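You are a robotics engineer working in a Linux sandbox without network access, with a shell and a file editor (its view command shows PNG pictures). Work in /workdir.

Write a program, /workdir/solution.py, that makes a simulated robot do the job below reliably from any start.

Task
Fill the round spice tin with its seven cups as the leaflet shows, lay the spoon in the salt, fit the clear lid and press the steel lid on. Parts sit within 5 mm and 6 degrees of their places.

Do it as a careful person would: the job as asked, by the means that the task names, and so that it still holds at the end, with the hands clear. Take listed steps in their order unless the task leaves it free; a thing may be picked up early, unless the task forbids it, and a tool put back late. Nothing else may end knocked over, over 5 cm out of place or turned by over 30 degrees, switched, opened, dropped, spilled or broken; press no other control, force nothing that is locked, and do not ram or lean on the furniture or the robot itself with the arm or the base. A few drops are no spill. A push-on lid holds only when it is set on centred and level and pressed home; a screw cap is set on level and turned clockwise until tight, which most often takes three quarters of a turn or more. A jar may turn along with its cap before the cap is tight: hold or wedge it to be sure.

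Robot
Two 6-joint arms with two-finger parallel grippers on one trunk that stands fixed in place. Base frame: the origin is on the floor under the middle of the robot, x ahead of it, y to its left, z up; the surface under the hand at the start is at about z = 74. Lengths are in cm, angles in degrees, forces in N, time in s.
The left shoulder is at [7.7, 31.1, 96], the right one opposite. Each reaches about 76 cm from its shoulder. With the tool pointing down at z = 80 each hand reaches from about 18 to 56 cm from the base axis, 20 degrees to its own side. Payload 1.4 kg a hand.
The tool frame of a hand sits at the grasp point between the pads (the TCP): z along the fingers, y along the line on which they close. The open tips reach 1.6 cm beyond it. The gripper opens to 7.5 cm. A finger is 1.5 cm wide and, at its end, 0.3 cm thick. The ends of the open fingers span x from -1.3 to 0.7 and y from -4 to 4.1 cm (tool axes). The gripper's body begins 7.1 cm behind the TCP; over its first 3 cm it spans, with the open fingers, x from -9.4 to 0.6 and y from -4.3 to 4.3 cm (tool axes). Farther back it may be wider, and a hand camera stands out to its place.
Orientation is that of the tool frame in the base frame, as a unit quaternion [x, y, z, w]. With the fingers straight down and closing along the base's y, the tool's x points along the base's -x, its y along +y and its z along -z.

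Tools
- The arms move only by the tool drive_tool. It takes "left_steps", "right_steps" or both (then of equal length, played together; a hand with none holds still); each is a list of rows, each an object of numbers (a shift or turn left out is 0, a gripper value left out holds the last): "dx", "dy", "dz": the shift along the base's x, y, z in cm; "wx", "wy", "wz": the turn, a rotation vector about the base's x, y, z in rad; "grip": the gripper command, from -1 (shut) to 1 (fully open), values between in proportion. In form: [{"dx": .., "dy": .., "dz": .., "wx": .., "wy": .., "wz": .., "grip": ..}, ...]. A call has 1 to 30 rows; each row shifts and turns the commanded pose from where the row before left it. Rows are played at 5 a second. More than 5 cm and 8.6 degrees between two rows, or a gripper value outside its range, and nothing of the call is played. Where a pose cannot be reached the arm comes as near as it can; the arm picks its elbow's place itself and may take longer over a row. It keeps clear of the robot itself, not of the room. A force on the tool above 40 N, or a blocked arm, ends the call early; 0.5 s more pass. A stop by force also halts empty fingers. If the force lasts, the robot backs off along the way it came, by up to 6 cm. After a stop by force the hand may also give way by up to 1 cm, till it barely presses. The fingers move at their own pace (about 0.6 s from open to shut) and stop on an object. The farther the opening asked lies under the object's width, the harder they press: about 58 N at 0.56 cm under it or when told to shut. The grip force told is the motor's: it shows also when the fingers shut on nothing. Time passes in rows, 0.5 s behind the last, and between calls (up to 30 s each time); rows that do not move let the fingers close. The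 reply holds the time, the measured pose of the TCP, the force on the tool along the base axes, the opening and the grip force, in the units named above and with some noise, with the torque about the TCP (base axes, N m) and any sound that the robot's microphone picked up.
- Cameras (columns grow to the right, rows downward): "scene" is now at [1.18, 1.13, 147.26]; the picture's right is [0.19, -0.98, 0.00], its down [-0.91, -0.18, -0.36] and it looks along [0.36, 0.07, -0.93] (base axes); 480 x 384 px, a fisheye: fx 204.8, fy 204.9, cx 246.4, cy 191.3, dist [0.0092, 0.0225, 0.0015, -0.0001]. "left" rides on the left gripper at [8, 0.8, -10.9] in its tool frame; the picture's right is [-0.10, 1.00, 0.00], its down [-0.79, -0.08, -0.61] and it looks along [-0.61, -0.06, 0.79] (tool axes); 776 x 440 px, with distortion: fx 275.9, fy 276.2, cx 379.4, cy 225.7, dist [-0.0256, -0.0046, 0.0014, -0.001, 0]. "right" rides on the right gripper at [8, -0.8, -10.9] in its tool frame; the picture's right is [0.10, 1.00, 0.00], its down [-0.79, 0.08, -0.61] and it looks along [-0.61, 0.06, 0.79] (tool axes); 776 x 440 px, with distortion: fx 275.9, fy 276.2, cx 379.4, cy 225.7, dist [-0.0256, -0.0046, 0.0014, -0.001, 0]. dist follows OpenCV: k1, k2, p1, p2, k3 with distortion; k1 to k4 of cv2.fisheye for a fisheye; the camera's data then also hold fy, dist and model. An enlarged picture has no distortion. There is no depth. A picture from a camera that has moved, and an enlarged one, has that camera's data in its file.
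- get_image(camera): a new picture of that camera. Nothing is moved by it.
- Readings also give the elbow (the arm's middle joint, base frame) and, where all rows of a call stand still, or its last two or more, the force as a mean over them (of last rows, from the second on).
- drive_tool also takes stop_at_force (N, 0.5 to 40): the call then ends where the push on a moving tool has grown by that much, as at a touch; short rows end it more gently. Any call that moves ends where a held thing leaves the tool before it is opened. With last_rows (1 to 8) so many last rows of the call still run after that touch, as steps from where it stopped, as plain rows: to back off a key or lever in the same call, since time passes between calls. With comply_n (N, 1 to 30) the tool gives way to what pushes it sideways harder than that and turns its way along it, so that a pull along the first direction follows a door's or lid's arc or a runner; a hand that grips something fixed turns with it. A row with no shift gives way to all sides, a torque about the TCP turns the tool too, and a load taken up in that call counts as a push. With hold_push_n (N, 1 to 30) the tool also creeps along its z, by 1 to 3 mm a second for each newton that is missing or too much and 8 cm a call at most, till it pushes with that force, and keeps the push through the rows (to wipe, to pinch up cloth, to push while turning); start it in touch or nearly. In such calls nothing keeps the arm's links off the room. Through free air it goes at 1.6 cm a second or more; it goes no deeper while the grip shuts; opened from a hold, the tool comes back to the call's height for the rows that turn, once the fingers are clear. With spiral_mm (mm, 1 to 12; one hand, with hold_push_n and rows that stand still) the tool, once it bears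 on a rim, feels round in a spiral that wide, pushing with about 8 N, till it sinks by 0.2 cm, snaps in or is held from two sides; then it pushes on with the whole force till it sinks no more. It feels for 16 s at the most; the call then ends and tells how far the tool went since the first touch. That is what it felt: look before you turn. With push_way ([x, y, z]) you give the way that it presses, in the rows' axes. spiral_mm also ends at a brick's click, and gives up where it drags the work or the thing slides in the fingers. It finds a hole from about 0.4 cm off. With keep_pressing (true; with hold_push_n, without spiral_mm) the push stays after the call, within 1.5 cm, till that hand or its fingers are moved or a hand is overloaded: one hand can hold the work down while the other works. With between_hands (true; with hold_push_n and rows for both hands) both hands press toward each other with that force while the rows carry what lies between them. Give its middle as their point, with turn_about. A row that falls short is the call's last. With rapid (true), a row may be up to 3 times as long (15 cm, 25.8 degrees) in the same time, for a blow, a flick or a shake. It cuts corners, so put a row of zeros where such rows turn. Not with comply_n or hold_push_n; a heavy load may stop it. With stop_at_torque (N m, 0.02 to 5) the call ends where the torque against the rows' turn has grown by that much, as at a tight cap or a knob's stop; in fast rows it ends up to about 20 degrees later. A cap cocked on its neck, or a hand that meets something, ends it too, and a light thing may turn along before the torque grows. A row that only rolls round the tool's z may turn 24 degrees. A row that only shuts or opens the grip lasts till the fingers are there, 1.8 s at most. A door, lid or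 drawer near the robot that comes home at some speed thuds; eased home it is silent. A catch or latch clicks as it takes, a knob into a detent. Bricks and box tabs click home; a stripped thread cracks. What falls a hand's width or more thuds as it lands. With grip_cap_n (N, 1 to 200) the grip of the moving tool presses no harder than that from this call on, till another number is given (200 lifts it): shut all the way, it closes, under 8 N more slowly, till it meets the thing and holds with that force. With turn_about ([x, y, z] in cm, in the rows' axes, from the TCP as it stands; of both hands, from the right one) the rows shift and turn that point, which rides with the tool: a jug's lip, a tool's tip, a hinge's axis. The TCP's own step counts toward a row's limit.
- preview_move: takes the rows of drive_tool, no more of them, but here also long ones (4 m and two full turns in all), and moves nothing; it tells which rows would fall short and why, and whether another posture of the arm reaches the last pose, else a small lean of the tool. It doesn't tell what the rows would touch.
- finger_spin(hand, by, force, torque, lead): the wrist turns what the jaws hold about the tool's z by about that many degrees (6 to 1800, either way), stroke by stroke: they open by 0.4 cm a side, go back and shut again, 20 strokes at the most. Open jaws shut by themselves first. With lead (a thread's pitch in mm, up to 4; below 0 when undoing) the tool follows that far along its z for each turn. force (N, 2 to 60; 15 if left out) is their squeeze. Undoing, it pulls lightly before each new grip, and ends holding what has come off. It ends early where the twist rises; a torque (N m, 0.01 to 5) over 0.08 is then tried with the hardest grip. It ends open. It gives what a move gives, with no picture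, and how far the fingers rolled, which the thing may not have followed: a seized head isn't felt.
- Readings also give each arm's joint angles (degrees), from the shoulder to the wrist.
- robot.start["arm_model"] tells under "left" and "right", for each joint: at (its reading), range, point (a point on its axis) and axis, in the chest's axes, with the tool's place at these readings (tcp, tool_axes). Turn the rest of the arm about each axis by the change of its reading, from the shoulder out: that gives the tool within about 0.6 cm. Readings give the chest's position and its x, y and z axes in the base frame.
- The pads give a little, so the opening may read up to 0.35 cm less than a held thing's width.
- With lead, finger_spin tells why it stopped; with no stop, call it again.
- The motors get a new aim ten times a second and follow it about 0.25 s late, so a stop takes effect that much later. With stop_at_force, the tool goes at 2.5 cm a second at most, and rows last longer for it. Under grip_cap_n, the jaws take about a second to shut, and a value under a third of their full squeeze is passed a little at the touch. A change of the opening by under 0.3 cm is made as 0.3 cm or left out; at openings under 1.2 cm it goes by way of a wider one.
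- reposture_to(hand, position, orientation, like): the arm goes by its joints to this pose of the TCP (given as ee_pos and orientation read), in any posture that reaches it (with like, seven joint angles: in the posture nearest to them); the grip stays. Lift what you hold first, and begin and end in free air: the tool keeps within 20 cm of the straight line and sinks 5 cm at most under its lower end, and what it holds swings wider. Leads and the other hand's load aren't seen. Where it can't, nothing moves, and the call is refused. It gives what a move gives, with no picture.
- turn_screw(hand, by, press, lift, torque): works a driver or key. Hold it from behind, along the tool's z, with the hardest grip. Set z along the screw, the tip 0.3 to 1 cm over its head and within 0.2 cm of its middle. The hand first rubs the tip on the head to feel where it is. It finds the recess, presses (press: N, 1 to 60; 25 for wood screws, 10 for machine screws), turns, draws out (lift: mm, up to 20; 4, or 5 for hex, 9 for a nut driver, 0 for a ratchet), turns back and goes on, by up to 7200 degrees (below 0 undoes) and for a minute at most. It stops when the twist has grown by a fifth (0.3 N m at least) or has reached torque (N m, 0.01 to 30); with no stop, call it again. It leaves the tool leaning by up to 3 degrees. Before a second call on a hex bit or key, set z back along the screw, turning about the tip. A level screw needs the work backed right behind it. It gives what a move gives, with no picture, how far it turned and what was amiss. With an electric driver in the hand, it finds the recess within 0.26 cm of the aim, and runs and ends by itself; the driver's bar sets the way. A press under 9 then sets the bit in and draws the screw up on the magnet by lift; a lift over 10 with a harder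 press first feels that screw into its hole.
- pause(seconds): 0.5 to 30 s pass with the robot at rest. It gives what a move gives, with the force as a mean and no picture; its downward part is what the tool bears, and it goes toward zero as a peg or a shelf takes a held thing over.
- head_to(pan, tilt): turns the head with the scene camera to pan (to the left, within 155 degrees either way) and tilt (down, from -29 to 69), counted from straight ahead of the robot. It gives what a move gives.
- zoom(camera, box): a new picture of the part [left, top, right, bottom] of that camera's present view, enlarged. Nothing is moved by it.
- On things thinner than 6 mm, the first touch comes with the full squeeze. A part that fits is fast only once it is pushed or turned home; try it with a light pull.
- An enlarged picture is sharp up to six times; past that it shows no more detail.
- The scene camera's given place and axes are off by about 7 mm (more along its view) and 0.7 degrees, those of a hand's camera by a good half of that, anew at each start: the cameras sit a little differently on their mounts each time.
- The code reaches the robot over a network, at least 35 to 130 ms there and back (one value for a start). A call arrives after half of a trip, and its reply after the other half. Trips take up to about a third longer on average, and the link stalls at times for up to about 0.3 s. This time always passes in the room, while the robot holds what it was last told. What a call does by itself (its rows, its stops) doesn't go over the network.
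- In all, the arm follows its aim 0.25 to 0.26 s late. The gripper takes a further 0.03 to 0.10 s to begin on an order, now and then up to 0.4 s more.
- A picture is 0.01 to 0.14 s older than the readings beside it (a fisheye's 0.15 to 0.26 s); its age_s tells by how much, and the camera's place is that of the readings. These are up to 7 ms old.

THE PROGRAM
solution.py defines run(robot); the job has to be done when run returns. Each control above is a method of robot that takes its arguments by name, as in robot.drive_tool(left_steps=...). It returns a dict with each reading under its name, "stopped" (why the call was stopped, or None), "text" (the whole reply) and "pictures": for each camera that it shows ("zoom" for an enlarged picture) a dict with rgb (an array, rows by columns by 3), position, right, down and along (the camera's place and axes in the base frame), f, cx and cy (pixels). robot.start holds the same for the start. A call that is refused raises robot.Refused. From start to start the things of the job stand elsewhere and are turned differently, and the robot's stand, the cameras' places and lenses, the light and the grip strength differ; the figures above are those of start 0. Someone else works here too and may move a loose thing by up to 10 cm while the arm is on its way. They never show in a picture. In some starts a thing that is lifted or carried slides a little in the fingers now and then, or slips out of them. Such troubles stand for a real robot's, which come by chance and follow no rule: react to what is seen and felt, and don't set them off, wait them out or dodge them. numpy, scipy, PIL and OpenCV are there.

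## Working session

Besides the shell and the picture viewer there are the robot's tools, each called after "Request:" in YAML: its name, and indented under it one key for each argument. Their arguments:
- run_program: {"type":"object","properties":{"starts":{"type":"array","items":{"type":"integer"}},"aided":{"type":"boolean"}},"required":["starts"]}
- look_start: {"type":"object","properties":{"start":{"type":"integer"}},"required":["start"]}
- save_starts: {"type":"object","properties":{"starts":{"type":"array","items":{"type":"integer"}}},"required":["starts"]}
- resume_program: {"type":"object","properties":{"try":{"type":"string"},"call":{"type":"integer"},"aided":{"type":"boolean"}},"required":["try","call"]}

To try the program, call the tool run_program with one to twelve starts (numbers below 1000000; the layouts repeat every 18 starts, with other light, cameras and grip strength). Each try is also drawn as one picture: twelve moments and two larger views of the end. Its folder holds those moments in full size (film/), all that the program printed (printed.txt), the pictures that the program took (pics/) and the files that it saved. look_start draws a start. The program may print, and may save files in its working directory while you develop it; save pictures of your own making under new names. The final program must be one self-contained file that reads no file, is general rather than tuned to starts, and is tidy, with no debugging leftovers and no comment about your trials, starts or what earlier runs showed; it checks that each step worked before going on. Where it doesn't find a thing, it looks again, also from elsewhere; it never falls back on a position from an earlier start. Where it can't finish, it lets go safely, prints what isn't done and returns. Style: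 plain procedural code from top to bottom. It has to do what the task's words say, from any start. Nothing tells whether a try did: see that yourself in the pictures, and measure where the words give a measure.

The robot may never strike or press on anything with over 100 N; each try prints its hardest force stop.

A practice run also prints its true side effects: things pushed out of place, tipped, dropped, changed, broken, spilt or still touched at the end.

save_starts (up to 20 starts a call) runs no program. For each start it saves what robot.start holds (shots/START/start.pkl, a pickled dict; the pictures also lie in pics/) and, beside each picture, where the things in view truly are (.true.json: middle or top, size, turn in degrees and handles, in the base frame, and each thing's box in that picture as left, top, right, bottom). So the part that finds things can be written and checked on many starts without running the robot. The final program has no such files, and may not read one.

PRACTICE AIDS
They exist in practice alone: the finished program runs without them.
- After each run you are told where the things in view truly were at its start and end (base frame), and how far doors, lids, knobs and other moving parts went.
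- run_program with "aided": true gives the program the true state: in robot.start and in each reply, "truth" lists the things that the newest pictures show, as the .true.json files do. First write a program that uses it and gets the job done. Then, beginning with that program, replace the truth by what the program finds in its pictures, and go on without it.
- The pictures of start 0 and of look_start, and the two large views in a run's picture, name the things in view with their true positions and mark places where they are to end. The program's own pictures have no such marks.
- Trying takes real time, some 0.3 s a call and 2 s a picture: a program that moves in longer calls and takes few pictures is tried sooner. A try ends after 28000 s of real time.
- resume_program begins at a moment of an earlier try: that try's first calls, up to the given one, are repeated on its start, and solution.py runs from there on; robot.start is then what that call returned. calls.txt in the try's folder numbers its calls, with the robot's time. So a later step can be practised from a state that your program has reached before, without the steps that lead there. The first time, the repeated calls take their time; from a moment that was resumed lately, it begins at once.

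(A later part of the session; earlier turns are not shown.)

View /tmp/a.png

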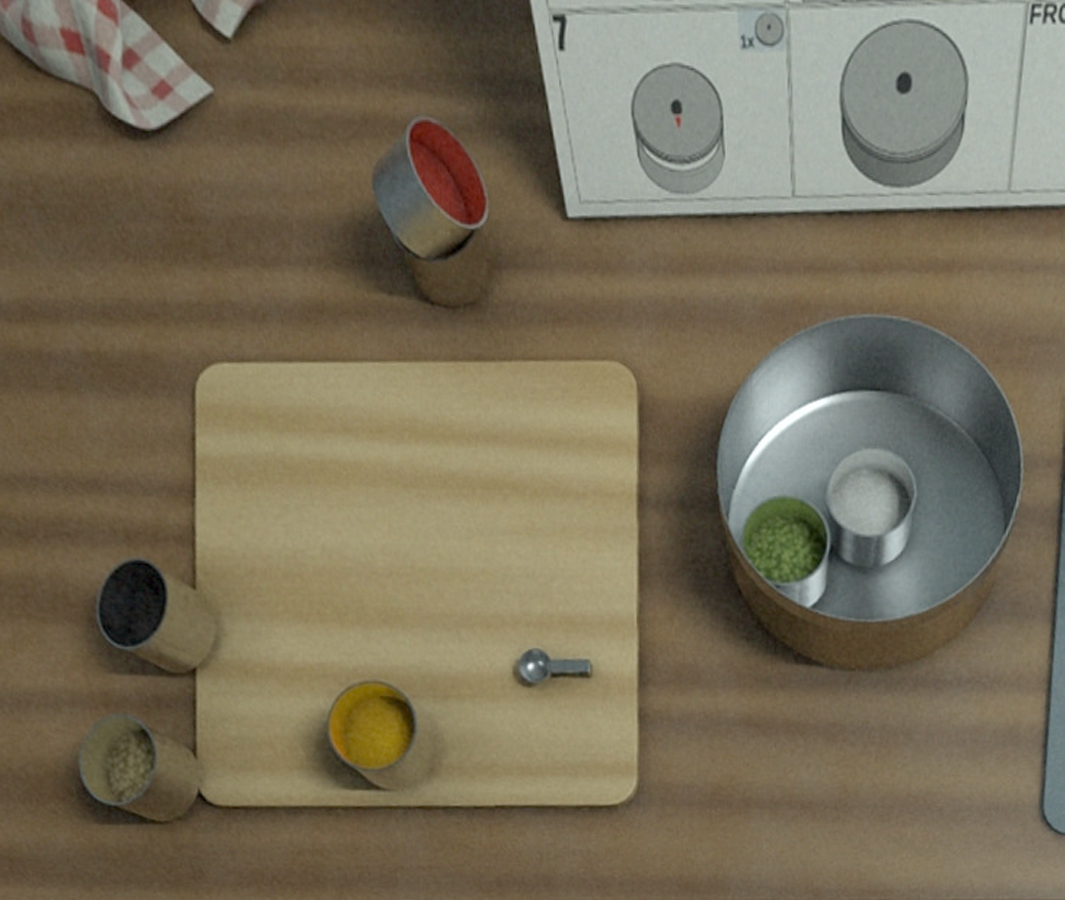

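```bash
cd /workdir && ls && wc -l src/* && cat src/90_run.py src/60_cups.py
```

```text
build.py
chk.py
data.py
ed.py
f1.py
g2.py
g3.py
g4.py
g5.py
lg.sh
lib.py
lib0.py
log.txt
mont.py
off.py
old
oldlib.py
pics
pm.py
probe.py
runs
seq.py
shots
show.py
solution.py
src
start0
sv.sh
t1.py
t10.py
t11.py
t12.py
t13.py
t14.py
t15.py
t16.py
t17.py
t18.py
t18o.py
t19.py
t2.py
t20.py
t21.py
t22.py
t23.py
t24.py
t25.py
t3.py
t30.py
t31.py
t32.py
t33.py
t34.py
t35.py
t36.py
t37.py
t38.py
t39.py
t4.py
t40.py
t41.py
t42.py
t43.py
t44.py
t45.py
t46.py
t47.py
t48.py
t49.py
t5.py
t50.py
t51.py
t52.py
t53.py
t54.py
t55.py
t56.py
t57.py
t58.py
t59.py
t6.py
t60.py
t61.py
t62.py
t63.py
t64.py
t65.py
t7.py
t70.py
t71.py
t72.py
t73.py
t74.py
t75.py
t76.py
t77.py
t78.py
t79.py
t8.py
t9.py
tab.py
vis.py
x1.py
x10.py
x11.py
x12.py
x13.py
x14.py
x15.py
x16.py
x2.py
x3.py
x4.py
x5.py
x6.py
x7.py
x8.py
x9.py
   35 src/05_dbg.txt
  179 src/10_base.py
  197 src/20_vision.py
   99 src/22_things.py
  194 src/24_motion.py
  252 src/25_survey.py
  120 src/30_hand.py
  132 src/40_plan.py
  200 src/50_handle.py
  104 src/60_cups.py
   81 src/65_lying.py
  150 src/70_spoon.py
  135 src/80_lids.py
   55 src/90_run.py
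 1933 total


# ---------------------------------------------------------------- the job

def truth(w):  #DBG
    T = {t["name"]: t for t in w["reply"].get("truth", [])}  #DBG
    w.setdefault("T", {}).update(T)  #DBG
    if w.get("now") in T and "round spice tin" in w["T"]:  #DBG
        t, tin = T[w["now"]], w["T"]["round spice tin"]  #DBG
        dbg("   truth", np.array(t["centre"]) - tin["centre"] + w["tin"]["centre"] + ({"little spice spoon": 0.45, "clear inner lid": -0.65, "spice tin lid": -0.25}.get(w["now"], 2) - 3.4) * UP - (1.15 * heading(t["yaw"]) if "spoon" in w["now"] else 0), t["tilt"], t["yaw"], "tin", tin["centre"])  #DBG
def show_move(w, name, move):  #DBG
    w["now"], h = name, move["hold"]  #DBG
    dbg("====", name, h["hand"], "pitch %.0f yaw %.0f w %.1f" % (np.degrees(np.arcsin(-h["rot"][0, 2])), yaw_of(h["rot"].T), h["width"]), h["centre"], "room %.2f" % move["room"], move["start"]["centre"], "%.0f" % bearing(move["start"]["rot"][:, 0]), "->", move["end"]["centre"], "%.0f" % bearing(move["end"]["rot"][:, 0]), "TIN" if in_tin(w, move["end"]["centre"]) else "STOP")  #DBG
def new_world(robot):
    """All that the program knows: both arms, the cameras and the things as last seen."""
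    w = {"robot": robot, "lens": dict(robot.start["pictures"]), "head": None, "cups": {}, "lying": None,
         "spoon": None, "failed": [], "in vain": [], "slides": dict.fromkeys(CUPS, 0), "snapped": False}
    WW["w"] = w  #DBG
    for hand in HANDS:
        w[hand] = read_arm(robot.start["arm_model"][hand], np.array(robot.start["chest position"]))
    note(w, robot.start)
    for hand, other in zip(HANDS, HANDS[::-1]):
        arm, picture = w[hand], w["lens"][hand]
        eye = (picture["position"] - arm["pos"]) @ arm["rot"]
        arm.update(hand=hand, other=other, parked=False, loaded=False,
                   offset=ZERO, tilt=np.eye(3), offsets=[ZERO], slack=np.zeros(6), sent=np.zeros(6),
                   fingers=[], eye=eye, eye_as_read=eye, axes=camera_axes(picture) @ arm["rot"])
    return w


def clear_hands(w):
    """Set down what a hand still holds where it took it from, and take both hands out of the way."""
    for hand in HANDS:
        arm = w[hand]
        if arm["loaded"]:
            set_on_ground(w, arm, arm["source"])
            let_go(w, arm, arm["source"])
        park(w, arm)


def run(robot):
    """Do the steps in their order, each only once the one before is seen to have worked."""
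    w = new_world(robot)
    steps = {"the cups in the tin": fill_tin, "the spoon in the salt": lay_spoon,
             "the clear lid fitted": fit_clear_lid, "the steel lid pressed on": fit_steel_lid}
    undone = list(steps)
    try:
        for name, step in steps.items():
            if not step(w):
                break
            undone.remove(name)
    except robot.Refused as refusal:
        print("The robot refused a call:", refusal)
    clear_hands(w)
    print("Not done: " + ", ".join(undone) if undone else "Done.")


# ---------------------------------------------------------------- the cups

CUP_HOLDS = [new_hold("cup", hand, 2 * CUP_R, pitch, grip_point(pitch, inset, 0.9))
             for hand in HANDS for pitch in range(0, 65, 5) for inset in (0.25, 0.6, 0.95)]
SLIDE_HOLDS = [new_hold("cup", hand, SPREAD, pitch, grip_point(pitch, 0.8 - pitch / 57, 0.7))
               for hand in HANDS for pitch in range(10, 60, 5)]


def place_of(w, name):
    """Where the middle of a cup's rim belongs."""
    middle = w["tin"]["centre"] - (TIN_H - TIN_FLOOR - CUP_H) * UP
    return middle + RING_R * heading(RING[name]) if name in RING else middle


def roomiest_near(w, place):
    """The place, shifted a little away from a cup that stands too near it."""
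    options = place + np.array([[x, y, 0] for x in np.linspace(-0.2, 0.2, 21) for y in np.linspace(-0.2, 0.2, 21)])
    gaps = [TIN_R - TIN_WALL - CUP_R - np.linalg.norm(level(options - w["tin"]["centre"]), axis=1)]
    gaps += [np.linalg.norm(level(options - cup["centre"]), axis=1) - 2 * CUP_R for cup in w["cups"].values()]
    return options[np.argmax(np.minimum(np.min(gaps, 0), 0.25) - 0.5 * np.linalg.norm(options - place, axis=1))]


def cup_station(w, centre, rot=np.eye(3)):
    return new_station(centre, any_heading(rot), 0.45 if in_tin(w, centre) else OPEN - 2 * CUP_R)


def move_cup(w, name):
    """Take a cup to its place, or to a spot from which another grip can take it there."""
    cup = w["cups"].pop(name)
    place, stops = roomiest_near(w, place_of(w, name)), free_stops(w, CUP_R, CUP_H, 2)
    end = dict(cup_station(w, place + 0.3 * UP), place=place)
    if rate(w, CUP_HOLDS, end)["room"].max() < 0.18:
        end["centre"] = place + 1.1 * UP
    move = plan_move(w, CUP_HOLDS, cup_station(w, cup["centre"], cup["rot"]), end, stops)
    show_move(w, name + " cup", move)  #DBG
    w["cups"][name] = cup
    taken = take(w, move, cup, 20)
    del w["cups"][name]
    if taken:
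        deliver(w, move, stops, set_in_tin, ((7.4, 0.15), (4.7, 0.1), (1.7, 0.1)))
    else:
        let_go(w, w[move["hold"]["hand"]], move["start"])


def slide_cup(w, name):
    """Slide a cup in the tin the last few millimetres, with the fingertips spread just inside its rim
    and, if the spoon lies in it, to either side of that."""
    cup, turns = w["cups"].pop(name), any_heading(np.eye(3))
    if w["spoon"] and apart(w["spoon"]["centre"], cup["centre"]) < CUP_R:
        turns = turns[np.abs(turns[:, :, 0] @ w["spoon"]["rot"][:, 0]) > 0.92]
    start = rate(w, SLIDE_HOLDS, new_station(cup["centre"], turns, 0))
    move = best_move(SLIDE_HOLDS, dict(start, spare=-1.0), dict(start, centre=place_of(w, name)))
    show_move(w, name + " cup", move)  #DBG
    arm, w["cups"][name] = w[move["hold"]["hand"]], cup
    w["slides"][name] += 1
    reached = reach_for(w, move, cup)
    del w["cups"][name]
    if reached:
        free = dict(arm)
        set_gap(w, arm, SPREAD)
        truth(w)  #DBG
        settle(w, arm, move["end"], 0, 0.06, lambda height: locate_nearby(w, arm, tin_and_cups(w, arm)))
        slacken(w, arm, free)
        p0 = arm["pos"]  #DBG
        set_gap(w, arm, SPREAD - 1.0)
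        dbg("   jump", arm["pos"] - p0)  #DBG
        rise(w, arm, 1.0)
        set_gap(w, arm, SPREAD - 2.5)
    let_go(w, arm, start)


def stands_within(w, name, distance):
    cup = w["cups"][name]
    return tilt_of(cup) < 6 and apart(cup["centre"], place_of(w, name)) < distance


def first_astray(w):
    """The first cup that isn't in its place. The more often one was slid, the less closely it must stand."""
    dbg("SURVEY", w["tin"]["centre"], "%.2f" % w["tin"]["cover"], *["%s %s %.2f" % (n[:3], (c["centre"] - place_of(w, n))[:2], c.get("cover", 0)) for n, c in w["cups"].items() if in_tin(w, c["centre"])])  #DBG
    limits = {name: min(0.28 + 0.04 * count, 0.45) for name, count in w["slides"].items()}
    return next((name for name in CUPS if not stands_within(w, name, limits[name])), None)


def fill_tin(w):
    """Put the cups in, in the leaflet's order, looking over all of them after each move."""
    moves = dict.fromkeys(CUPS + ("lying",), 0)
    survey(w, lambda w, plan: find_cups_any_way(w, plan) and find_spoon(w, plan))
    while w["lying"] or len(w["cups"]) == len(CUPS):
        name = "lying" if w["lying"] else first_astray(w)
        if not name:
            return True
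        moves[name] += 1
        if moves[name] > 12:
            break
        if w["lying"]:
            stand_up(w)
        elif stands_within(w, name, 2.0):
            slide_cup(w, name)
        else:
            move_cup(w, name)
        survey(w, find_cups_any_way)
    return False
```

```bash
cd /workdir && cat src/25_survey.py src/65_lying.py
```

```text
# ---------------------------------------------------------------- the head camera

def scene_view(w, points):
    head = w["lens"]["scene"]
    picture = zoom_on(w, "scene", head["position"], camera_axes(head), points)
    view = new_view(picture, picture["position"] - w["head_error"], camera_axes(picture))
    keep(view)  #DBG
    return view


def plan_view(eye, views):
    """The whole table, as a camera at the head's place would show it looking straight down."""
    x, y = np.mgrid[SURVEY_X[1]:SURVEY_X[0]:-0.09, SURVEY_Y[1]:SURVEY_Y[0]:-0.09]
    points, rgb = np.stack([x, y, 0 * x + 77], -1), np.zeros(x.shape + (3,), np.uint8)
    inmost = np.full(x.shape, -1e9)
    for view in views:
        px = project(view, points)
        inside = np.minimum(px, np.array(view["rgb"].shape[1::-1]) - px).min(-1)
        rgb[inside > inmost] = sample(view["rgb"], px)[inside > inmost]
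        inmost = np.maximum(inside, inmost)
    picture = {"rgb": rgb, "f": (eye[2] - 77) / 0.09,
               "cx": (SURVEY_Y[1] - eye[1]) / 0.09, "cy": (SURVEY_X[1] - eye[0]) / 0.09}
    return new_view(picture, eye, -np.eye(3)[[1, 0, 2]])


def at_height(view, px, z):
    """The point at this height that a pixel shows."""
    ray = np.r_[(px - view["middle"]) / view["f"], 1] @ view["axes"]
    return view["eye"] + ray * (z - view["eye"][2]) / ray[2]


def peaks(score, count, spacing):
    """The pixels where a map is highest, one from each hill."""
    score, found = score.copy(), []
    for _ in range(count):
        found.append(np.unravel_index(score.argmax(), score.shape)[::-1])
        cv2.circle(score, [int(v) for v in found[-1]], spacing, -9, -1)
    return np.array(found)


def likely_places(plan, kind, z, count, yaws=(0,)):
    """Where in the plan view a thing's outline, in one of these headings, meets most edges."""
    maps, middle, scores = widened(edge_maps(plan), 3), np.array([45, 10, z]), []
    maps = maps - 0.5 * np.array([cv2.blur(m, (21, 21)) for m in maps])
    pad = np.pad(maps, ((0, 0), (130, 130), (130, 130)))
    for yaw in yaws:
        outline = outline_of(new_thing(kind, middle, spin(yaw)))
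        points, _, across = edges_of(plan, outline[::max(len(outline) // 40, 1)] * [[1], [1], [0]])
        spots = np.round((project(plan, points) - project(plan, middle)) / 2).astype(int) + 130
        scores.append(sum(pad[way, v:v + maps.shape[1], u:u + maps.shape[2]]
                          for way, (u, v) in zip(way_of(across), spots)))
    return [new_thing(kind, at_height(plan, 2 * np.array([u, v]), z), spin(yaws[np.argmax([s[v, u] for s in scores])]))
            for u, v in peaks(np.max(scores, 0), count, 18)]


def slid_to(view, thing, z):
    """The thing, moved along the line of sight to this height."""
    return dict(thing, centre=at_height(view, project(view, thing["centre"]), z))


def tone_round(view, thing, radii):
    return tone_at(view, np.concatenate([circle(thing["centre"], thing["rot"][:, 2], r, 24) for r in radii]))


def on_wood(view, thing, radii):
    return tone_round(view, thing, radii)[1] < WOOD


def best_fit(view, guesses, limits, least):
    best = max((fit_thing(view, guess, limits) for guess in guesses), key=lambda t: t["cover"], default=None)
    return best if best and best["cover"] > least else None


def apart(a, b):
    return size(level(a - b))


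def in_tin(w, place):
    return apart(place, w["tin"]["centre"]) < TIN_R


def beyond_board(w, places):
    """How far places lie outside the board's edge; below 0 they are on it."""
    return np.abs((places - w["board"]["centre"]) @ w["board"]["rot"][:, :2]).max(-1) - BOARD_HALF


def near_work(w, place):
    """Whether a place is near enough to the board or the tin for a dropped thing to lie there."""
    return beyond_board(w, place) < 14 or apart(place, w["tin"]["centre"]) < 24


def ground_at(w, place):
    return TABLE_Z + BOARD_H * (beyond_board(w, place) < 0)


def bare_spots(w, plan):
    """Spots on the board, and on the table from its near corner to the tin, that show bare wood."""
    board, steps = w["board"], np.linspace(-1, 1, 5) * (BOARD_HALF - 4.5)
    tin_y = (w["tin"]["centre"] - board["centre"]) @ board["rot"][:, 1]
    spots = [[x, y, 0] for x in steps for y in steps]
    spots += [[1 - BOARD_HALF, y * np.sign(tin_y), -BOARD_H] for y in np.arange(BOARD_HALF + 5, abs(tin_y) + 5, 4)]
    spots = board["centre"] + spots @ board["rot"].T
    woods = [sample(plan["tones"], project(plan, circle(spot, UP, 3.6, 24))[None])[0, :, 1] < WOOD for spot in spots]
    return [spot for spot, wood in zip(spots, woods) if wood.mean() > 0.8]


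def balance_light(plan, place):
    """Take the strength and the colour of the light out of the plan view, going by the table round a place."""
    points = np.array([circle(place, UP, radius, 40) for radius in range(12, 19)])
    table = np.median(sample(plan["rgb"], project(plan, points)), (0, 1))
    plan["tones"] = tones(plan["rgb"] * TABLE_RGB / np.maximum(table, 1))


def find_tin(w, plan):
    """Find the tin and the board; the tin's known height also tells how high the camera is."""
    guesses = [guess for guess in likely_places(plan, "tin", TABLE_Z + TIN_H, 3)
               if "tin" not in w or apart(guess["centre"], w["tin"]["centre"]) < 13]
    tin = best_fit(plan, guesses, (1, 1, 2.5, 0, 0, 0), 0.45)
    if not tin:
        return False
    w["head_error"] = (tin["centre"][2] - TABLE_Z - TIN_H) * UP
    plan["eye"] = plan["eye"] - w["head_error"]
    w["tin"] = dict(tin, centre=tin["centre"] - w["head_error"])
    balance_light(plan, w["tin"]["centre"] - TIN_H * UP)
    guesses = [guess for guess in likely_places(plan, "board", TABLE_Z + BOARD_H, 3, range(-45, 45, 3))
               if on_wood(plan, guess, (4, 8, 12))]
    board = best_fit(plan, guesses[:1], (1, 1, 1, 0, 0, 3), 0.3)
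    if board:
        w["board"] = slid_to(plan, board, TABLE_Z + BOARD_H)
        w["spots"] = bare_spots(w, plan)
    return bool(board)


def rim_in_sight(w, thing, eye):
    """As much of the rim of a thing in the tin as shows over the tin's wall."""
    rim, top = outline_of(thing), w["tin"]["centre"]
    passing = eye + (rim[:, 0] - eye) * (top[2] - eye[2]) / (thing["centre"][2] - eye[2])
    return rim[np.linalg.norm(passing - top, axis=1) < TIN_R - 0.3]


def fit_in_tin(w, view, thing, reach, depth):
    """A thing that lies level in the tin, as the part of its rim that is in sight shows it."""
    rim = moved(rim_in_sight(w, thing, view["eye"]), np.eye(3), -thing["centre"])
    return dict(fit_thing(view, dict(thing, outline=rim), (reach, reach, depth, 0, 0, 0)), outline=thing["outline"])


def standing(w, plan, cup):
    """A cup that was roughly found, set upright on its ground unless the picture shows that it leans."""
    if not in_tin(w, cup["centre"]):
        if tilt_of(cup) > 7:
            return slid_to(plan, cup, TABLE_Z + BOARD_H / 2 + CUP_H)
        return slid_to(plan, new_thing("cup", cup["centre"]), ground_at(w, cup["centre"]) + CUP_H)
    upright = slid_to(plan, new_thing("cup", cup["centre"]), TABLE_Z + TIN_FLOOR + CUP_H)
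    seen = fit_in_tin(w, plan, upright, 0.8, 0)
    dbg("   standing", "%.2f %.2f %.0f" % (cup["cover"], seen["cover"], tilt_of(cup)), seen["centre"] - w["tin"]["centre"])  #DBG
    if tilt_of(cup) > 7 and seen["cover"] < cup["cover"] - 0.2:
        return slid_to(plan, cup, upright["centre"][2] + 1)
    return seen


def misses(w, thing):
    """How often a hand's camera has looked in vain where a thing seems to be."""
    return sum(apart(thing["centre"], place) < 2 for place in w["in vain"])


def find_cups(w, plan):
    """Find the seven cups by their rims and tell them apart by the colours of their spices."""
    cups = [fit_thing(plan, guess, (0.7, 0.7, 1.2, 22, 22, 0)) for guess in likely_places(plan, "cup", 78.4, 16)
            if in_tin(w, guess["centre"]) or on_wood(plan, guess, (3.5, 4.2))]
    seen = np.array([tone_round(plan, cup, (0.6, 1.2, 1.7)) for cup in cups]).reshape(-1, 3)
    doubt, cast = np.array([max(0.6 - cup["cover"], 0) for cup in cups]), ZERO
    for _ in range(3):
        errors = seen - np.array([SPICE_TONES[name] for name in CUPS])[:, None]
        costs = np.linalg.norm((errors - cast) * [0.4, 1, 1.5], axis=-1) + doubt + 0.02 * np.arange(len(cups))
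        names, chosen = linear_sum_assignment(costs + [0.1 * misses(w, cup) for cup in cups])
        cast = np.median(errors[names, chosen], 0)
    dbg("cups", costs[names, chosen], chosen, np.array([cups[k]["cover"] for k in chosen]), cast)  #DBG
    sure = costs + doubt + [misses(w, cup) for cup in cups] < 0.35
    w["cups"] = {CUPS[name]: dict(standing(w, plan, cups[k]), sure=sure[name, k])
                 for name, k in zip(names, chosen) if costs[name, k] < 0.65}
    return len(w["cups"]) == len(CUPS)


def grey_patches(view, place, radius, count):
    """Points at the height of a place where the picture has grey patches of about this radius."""
    scale = radius * view["f"] / ((place - view["eye"]) @ view["axes"][2])
    blue = cv2.GaussianBlur(view["tones"][..., 1], (0, 0), 0.25 * scale)
    patches = cv2.morphologyEx(blue, cv2.MORPH_TOPHAT, np.ones((int(2.6 * scale) | 1,) * 2, np.uint8))
    patches = cv2.GaussianBlur(patches, (0, 0), 0.35 * scale)
    return [at_height(view, px, place[2]) for px in peaks(patches, count, int(1.5 * scale))]


def fit_spoon(view, bowls, yaws, depth):
    """The spoon with its bowl at one of these places, by its outline and by the grey within its bowl."""
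    guesses = [new_thing("spoon", bowl, spin(yaw) @ turn([roll, 0, 0]))
               for bowl in bowls for yaw in yaws for roll in (-0.7, 0, 0.7)]
    spoons = [fit_thing(view, guess, (0.6, 0.6, depth, 24, 18, 18)) for guess in guesses]
    for spoon in spoons:
        out = heading(np.linspace(45, 315, 24)) @ spoon["rot"].T
        inside, outside = sample(view["tones"], project(view, spoon["centre"] + [0.8 * out, 1.35 * out]))[..., 1]
        spoon["cover"] = 0.7 * spoon["cover"] + 0.3 * np.clip((inside - outside) / 0.3, 0, 1).mean()
    best = max(spoons, key=lambda spoon: spoon["cover"], default=None)
    return best if best and best["cover"] > 0.55 else None


def find_spoon(w, plan):
    """Find the spoon on the board or on the table round the board and the tin."""
    tin = w["tin"]["centre"]
    bowls = [bowl for bowl in grey_patches(plan, w["board"]["centre"] + 0.5 * UP, 1, 90)
             if min(apart(bowl, tin), apart(at_height(plan, project(plan, bowl), tin[2]), tin)) > TIN_R + 0.8
             and near_work(w, bowl) and on_wood(plan, new_thing("spoon", bowl), (1.8, 2.4))
             and all(apart(bowl, cup["centre"]) > CUP_R + 2 for cup in w["cups"].values())]
    spoons = filter(None, (fit_spoon(plan, [bowl], range(0, 360, 30), 0.1) for bowl in bowls[:3]))
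    w["spoon"] = max(spoons, default=None, key=lambda spoon: spoon["cover"] - 0.15 * misses(w, spoon))
    return bool(w["spoon"])


def find_lid(w, plan, kind):
    """Find a lid that lies outside the tin."""
    guesses = [guess for guess in likely_places(plan, kind, TABLE_Z + 0.5 + LIDS[kind]["top"], 4)
               if apart(guess["centre"], w["tin"]["centre"]) > 2 * TIN_R - 2]
    guesses = [guess for guess in guesses if has_knob(plan, guess, kind)]
    w[kind] = best_fit(plan, guesses, (1, 1, 1.5, 4, 4, 0), 0.5)
    return bool(w[kind])


def has_knob(view, lid, kind):
    knob = dict(lid, centre=lid["centre"] + 0.6 * LIDS[kind]["knob"] * UP)
    return tone_round(view, knob, (0.3, 0.6))[0] < tone_round(view, knob, (2.5, 3.5))[0] - 0.2


def survey(w, find=None, *what):
    """Picture the whole table and find the tin and what is asked for; if need be, with the head turned."""
    for hand in HANDS:
        park(w, w[hand])
    for pan, tilt in HEAD_POSES:
        if w["head"] != (pan, tilt):
            w["robot"].head_to(pan=pan, tilt=tilt)
            w["robot"].pause(seconds=0.5)
            w["head"], w["lens"]["scene"] = (pan, tilt), w["robot"].get_image(camera="scene")["pictures"]["scene"]
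        w["head_error"] = ZERO
        tiles = [scene_view(w, np.array([[x + a, y + b, 77.0] for a in (-1, 18, 37) for b in (-1, 18, 37)]))
                 for x in range(*SURVEY_X, 36) for y in range(*SURVEY_Y, 36)]
        del VIEWS[-8:]  #DBG
        plan = plan_view(tiles[0]["eye"], tiles)
        keep(plan)  #DBG
        if find_tin(w, plan) and (not find or find(w, plan, *what)):
            return True
        dbg("SURVEY FAILED")  #DBG
    return False


# ---------------------------------------------------------------- a cup that has fallen on its side
# Its centre is its very middle, and its x axis points out of its opening.

LYING_HOLDS = [new_hold("lying cup", hand, 2 * CUP_R - CUP_WALL, pitch, (END_Z - 1) * UP, yaw, np.array([0.4, 0, 0]))
               for hand in HANDS for yaw in (0, 180) for pitch in range(-35, 50, 5)]
ROLLS = turn([[roll, 0, 0] for roll in (0, -0.25, 0.25, -0.5, 0.5)])
NEARLY_UPRIGHT = np.array([spin(yaw) @ turn([0, -1.13, 0]) for yaw in range(-180, 180, 10)])


def fit_lying_cup(w, plan, top, yaw):
    """The lying cup near this point and heading, by its outline and by its grey side."""
    cup = fit_thing(plan, new_thing("lying cup", top - 1.8 * UP, spin(yaw)), (1.2, 1.2, 0.2, 0, 0, 18))
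    side = np.array([[[x, y, CUP_R - 0.3] for y in (-1, 0, 1) for x in np.linspace(-1.6, 1.6, 5)]])
    grey = sample(plan["tones"], project(plan, cup["centre"] + side @ cup["rot"].T))[..., 1]
    greyer = np.clip((grey - tone_round(plan, cup, (5, 6))[1]) / 0.3, 0, 1).mean()
    return dict(slid_to(plan, cup, ground_at(w, cup["centre"]) + CUP_R), cover=0.7 * cup["cover"] + 0.3 * greyer)


def find_cups_any_way(w, plan):
    """Find the seven cups; where one is in doubt, also look for a cup that lies on the table or the board."""
    found = find_cups(w, plan)
    sure = [cup for cup in w["cups"].values() if cup["sure"]]
    if len(sure) < len(CUPS):
        tops = [top for top in grey_patches(plan, w["board"]["centre"] + 4.2 * UP, 2.2, 40)
                if near_work(w, top) and not in_tin(w, top) and on_wood(plan, new_thing("cup", top), (4.5, 5.5))
                and all(apart(top, cup["centre"]) > CUP_R + 1.5 for cup in sure)]
        cups = [fit_lying_cup(w, plan, top, yaw) for top in tops[:2] for yaw in range(0, 180, 30)]
        w["lying"] = max((cup for cup in cups if cup["cover"] > 0.62 and misses(w, cup) < 3),
                         default=None, key=lambda cup: cup["cover"])
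        dbg("lying?", len(tops), *([w["lying"]["cover"], w["lying"]["centre"], bearing(w["lying"]["rot"][:, 0])] if w["lying"] else []))  #DBG
    return found or bool(w["lying"])


def turned_round(cup):
    return dict(cup, rot=spin(180) @ cup["rot"])


def study_lying_cup(w, cup):
    """The cup headed the right way, which a hand's camera tells by the rim on one end.
    None if that camera doesn't find it, or finds it standing after all."""
    looks = [hold for hold in LYING_HOLDS if 0.1 < -hold["rot"][2, 0] < 0.55 and hold["rot"][1, 1] < 0]
    ways = [(rate(w, looks, new_station(way["centre"] + 5 * UP, way["rot"] @ ROLLS, 2)), way)
            for way in (cup, turned_round(cup))]
    station, cup = max(ways, key=lambda way: way[0]["room"].max())
    move, limits = best_move(looks, station, station), (3.5, 3.5, 2.5, 0, 5, 9)
    arm = w[move["hold"]["hand"]]
    if not travel(w, arm, *tool_pose(move["hold"], station["centre"], move["start"]["rot"])):
        return None
    view = hand_view(w, arm, around(cup, limits))
    seen, upright = (fit_thing(view, dict(cup, rot=cup["rot"] @ rot), limits) for rot in (np.eye(3), ON_SIDE.T))
    dbg("study", arm["hand"], move["room"], seen["cover"], upright["cover"])  #DBG
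    if seen["cover"] < max(upright["cover"], 0.57):
        return None
    correct(arm, seen, cup)
    end = new_thing("cup", cup["centre"] + CUP_H / 2 * cup["rot"][:, 0], cup["rot"] @ ON_SIDE)
    rim = fit_thing(hand_view(w, arm, around(end, (1, 1, 1, 0, 0, 0))), end, (0.7, 0.7, 0.7, 5, 5, 0))
    VIEWS[-1]["end"], VIEWS[-1]["open"] = (end["centre"], end["rot"]), cup["rot"][:, 0] @ w.get("cheat", ZERO)  #DBG
    dbg("END VIEW", VIEWS[-1]["open"], rim["cover"])  #DBG
    return cup if rim["cover"] > 0.7 else turned_round(cup)


def stand_up(w):
    """Take the lying cup across its middle and set it down so nearly upright that it settles on its bottom."""
    cup, w["lying"] = w["lying"], None
    w["cups"] = {name: other for name, other in w["cups"].items() if apart(other["centre"], cup["centre"]) > 4.5}
    w["in vain"].append(cup["centre"])
    cup = study_lying_cup(w, cup)
    if not cup:
        return
    start = rate(w, LYING_HOLDS, new_station(cup["centre"], cup["rot"] @ ROLLS, OPEN - 2 * CUP_R))
    stops = free_stops(w, CUP_R + 1, 2.95, 2) or [start]
    stops = [rate(w, LYING_HOLDS, dict(stop, turns=NEARLY_UPRIGHT)) for stop in stops]
    move = max((best_move(LYING_HOLDS, start, stop) for stop in stops),
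               key=lambda move: move["room"] - apart(move["end"]["centre"], cup["centre"]) / 100)
    show_move(w, w.get("now"), move)  #DBG
    if take(w, move, cup, 20):
        deliver(w, move, stops, set_on_ground)
    else:
        let_go(w, w[move["hold"]["hand"]], start)
```

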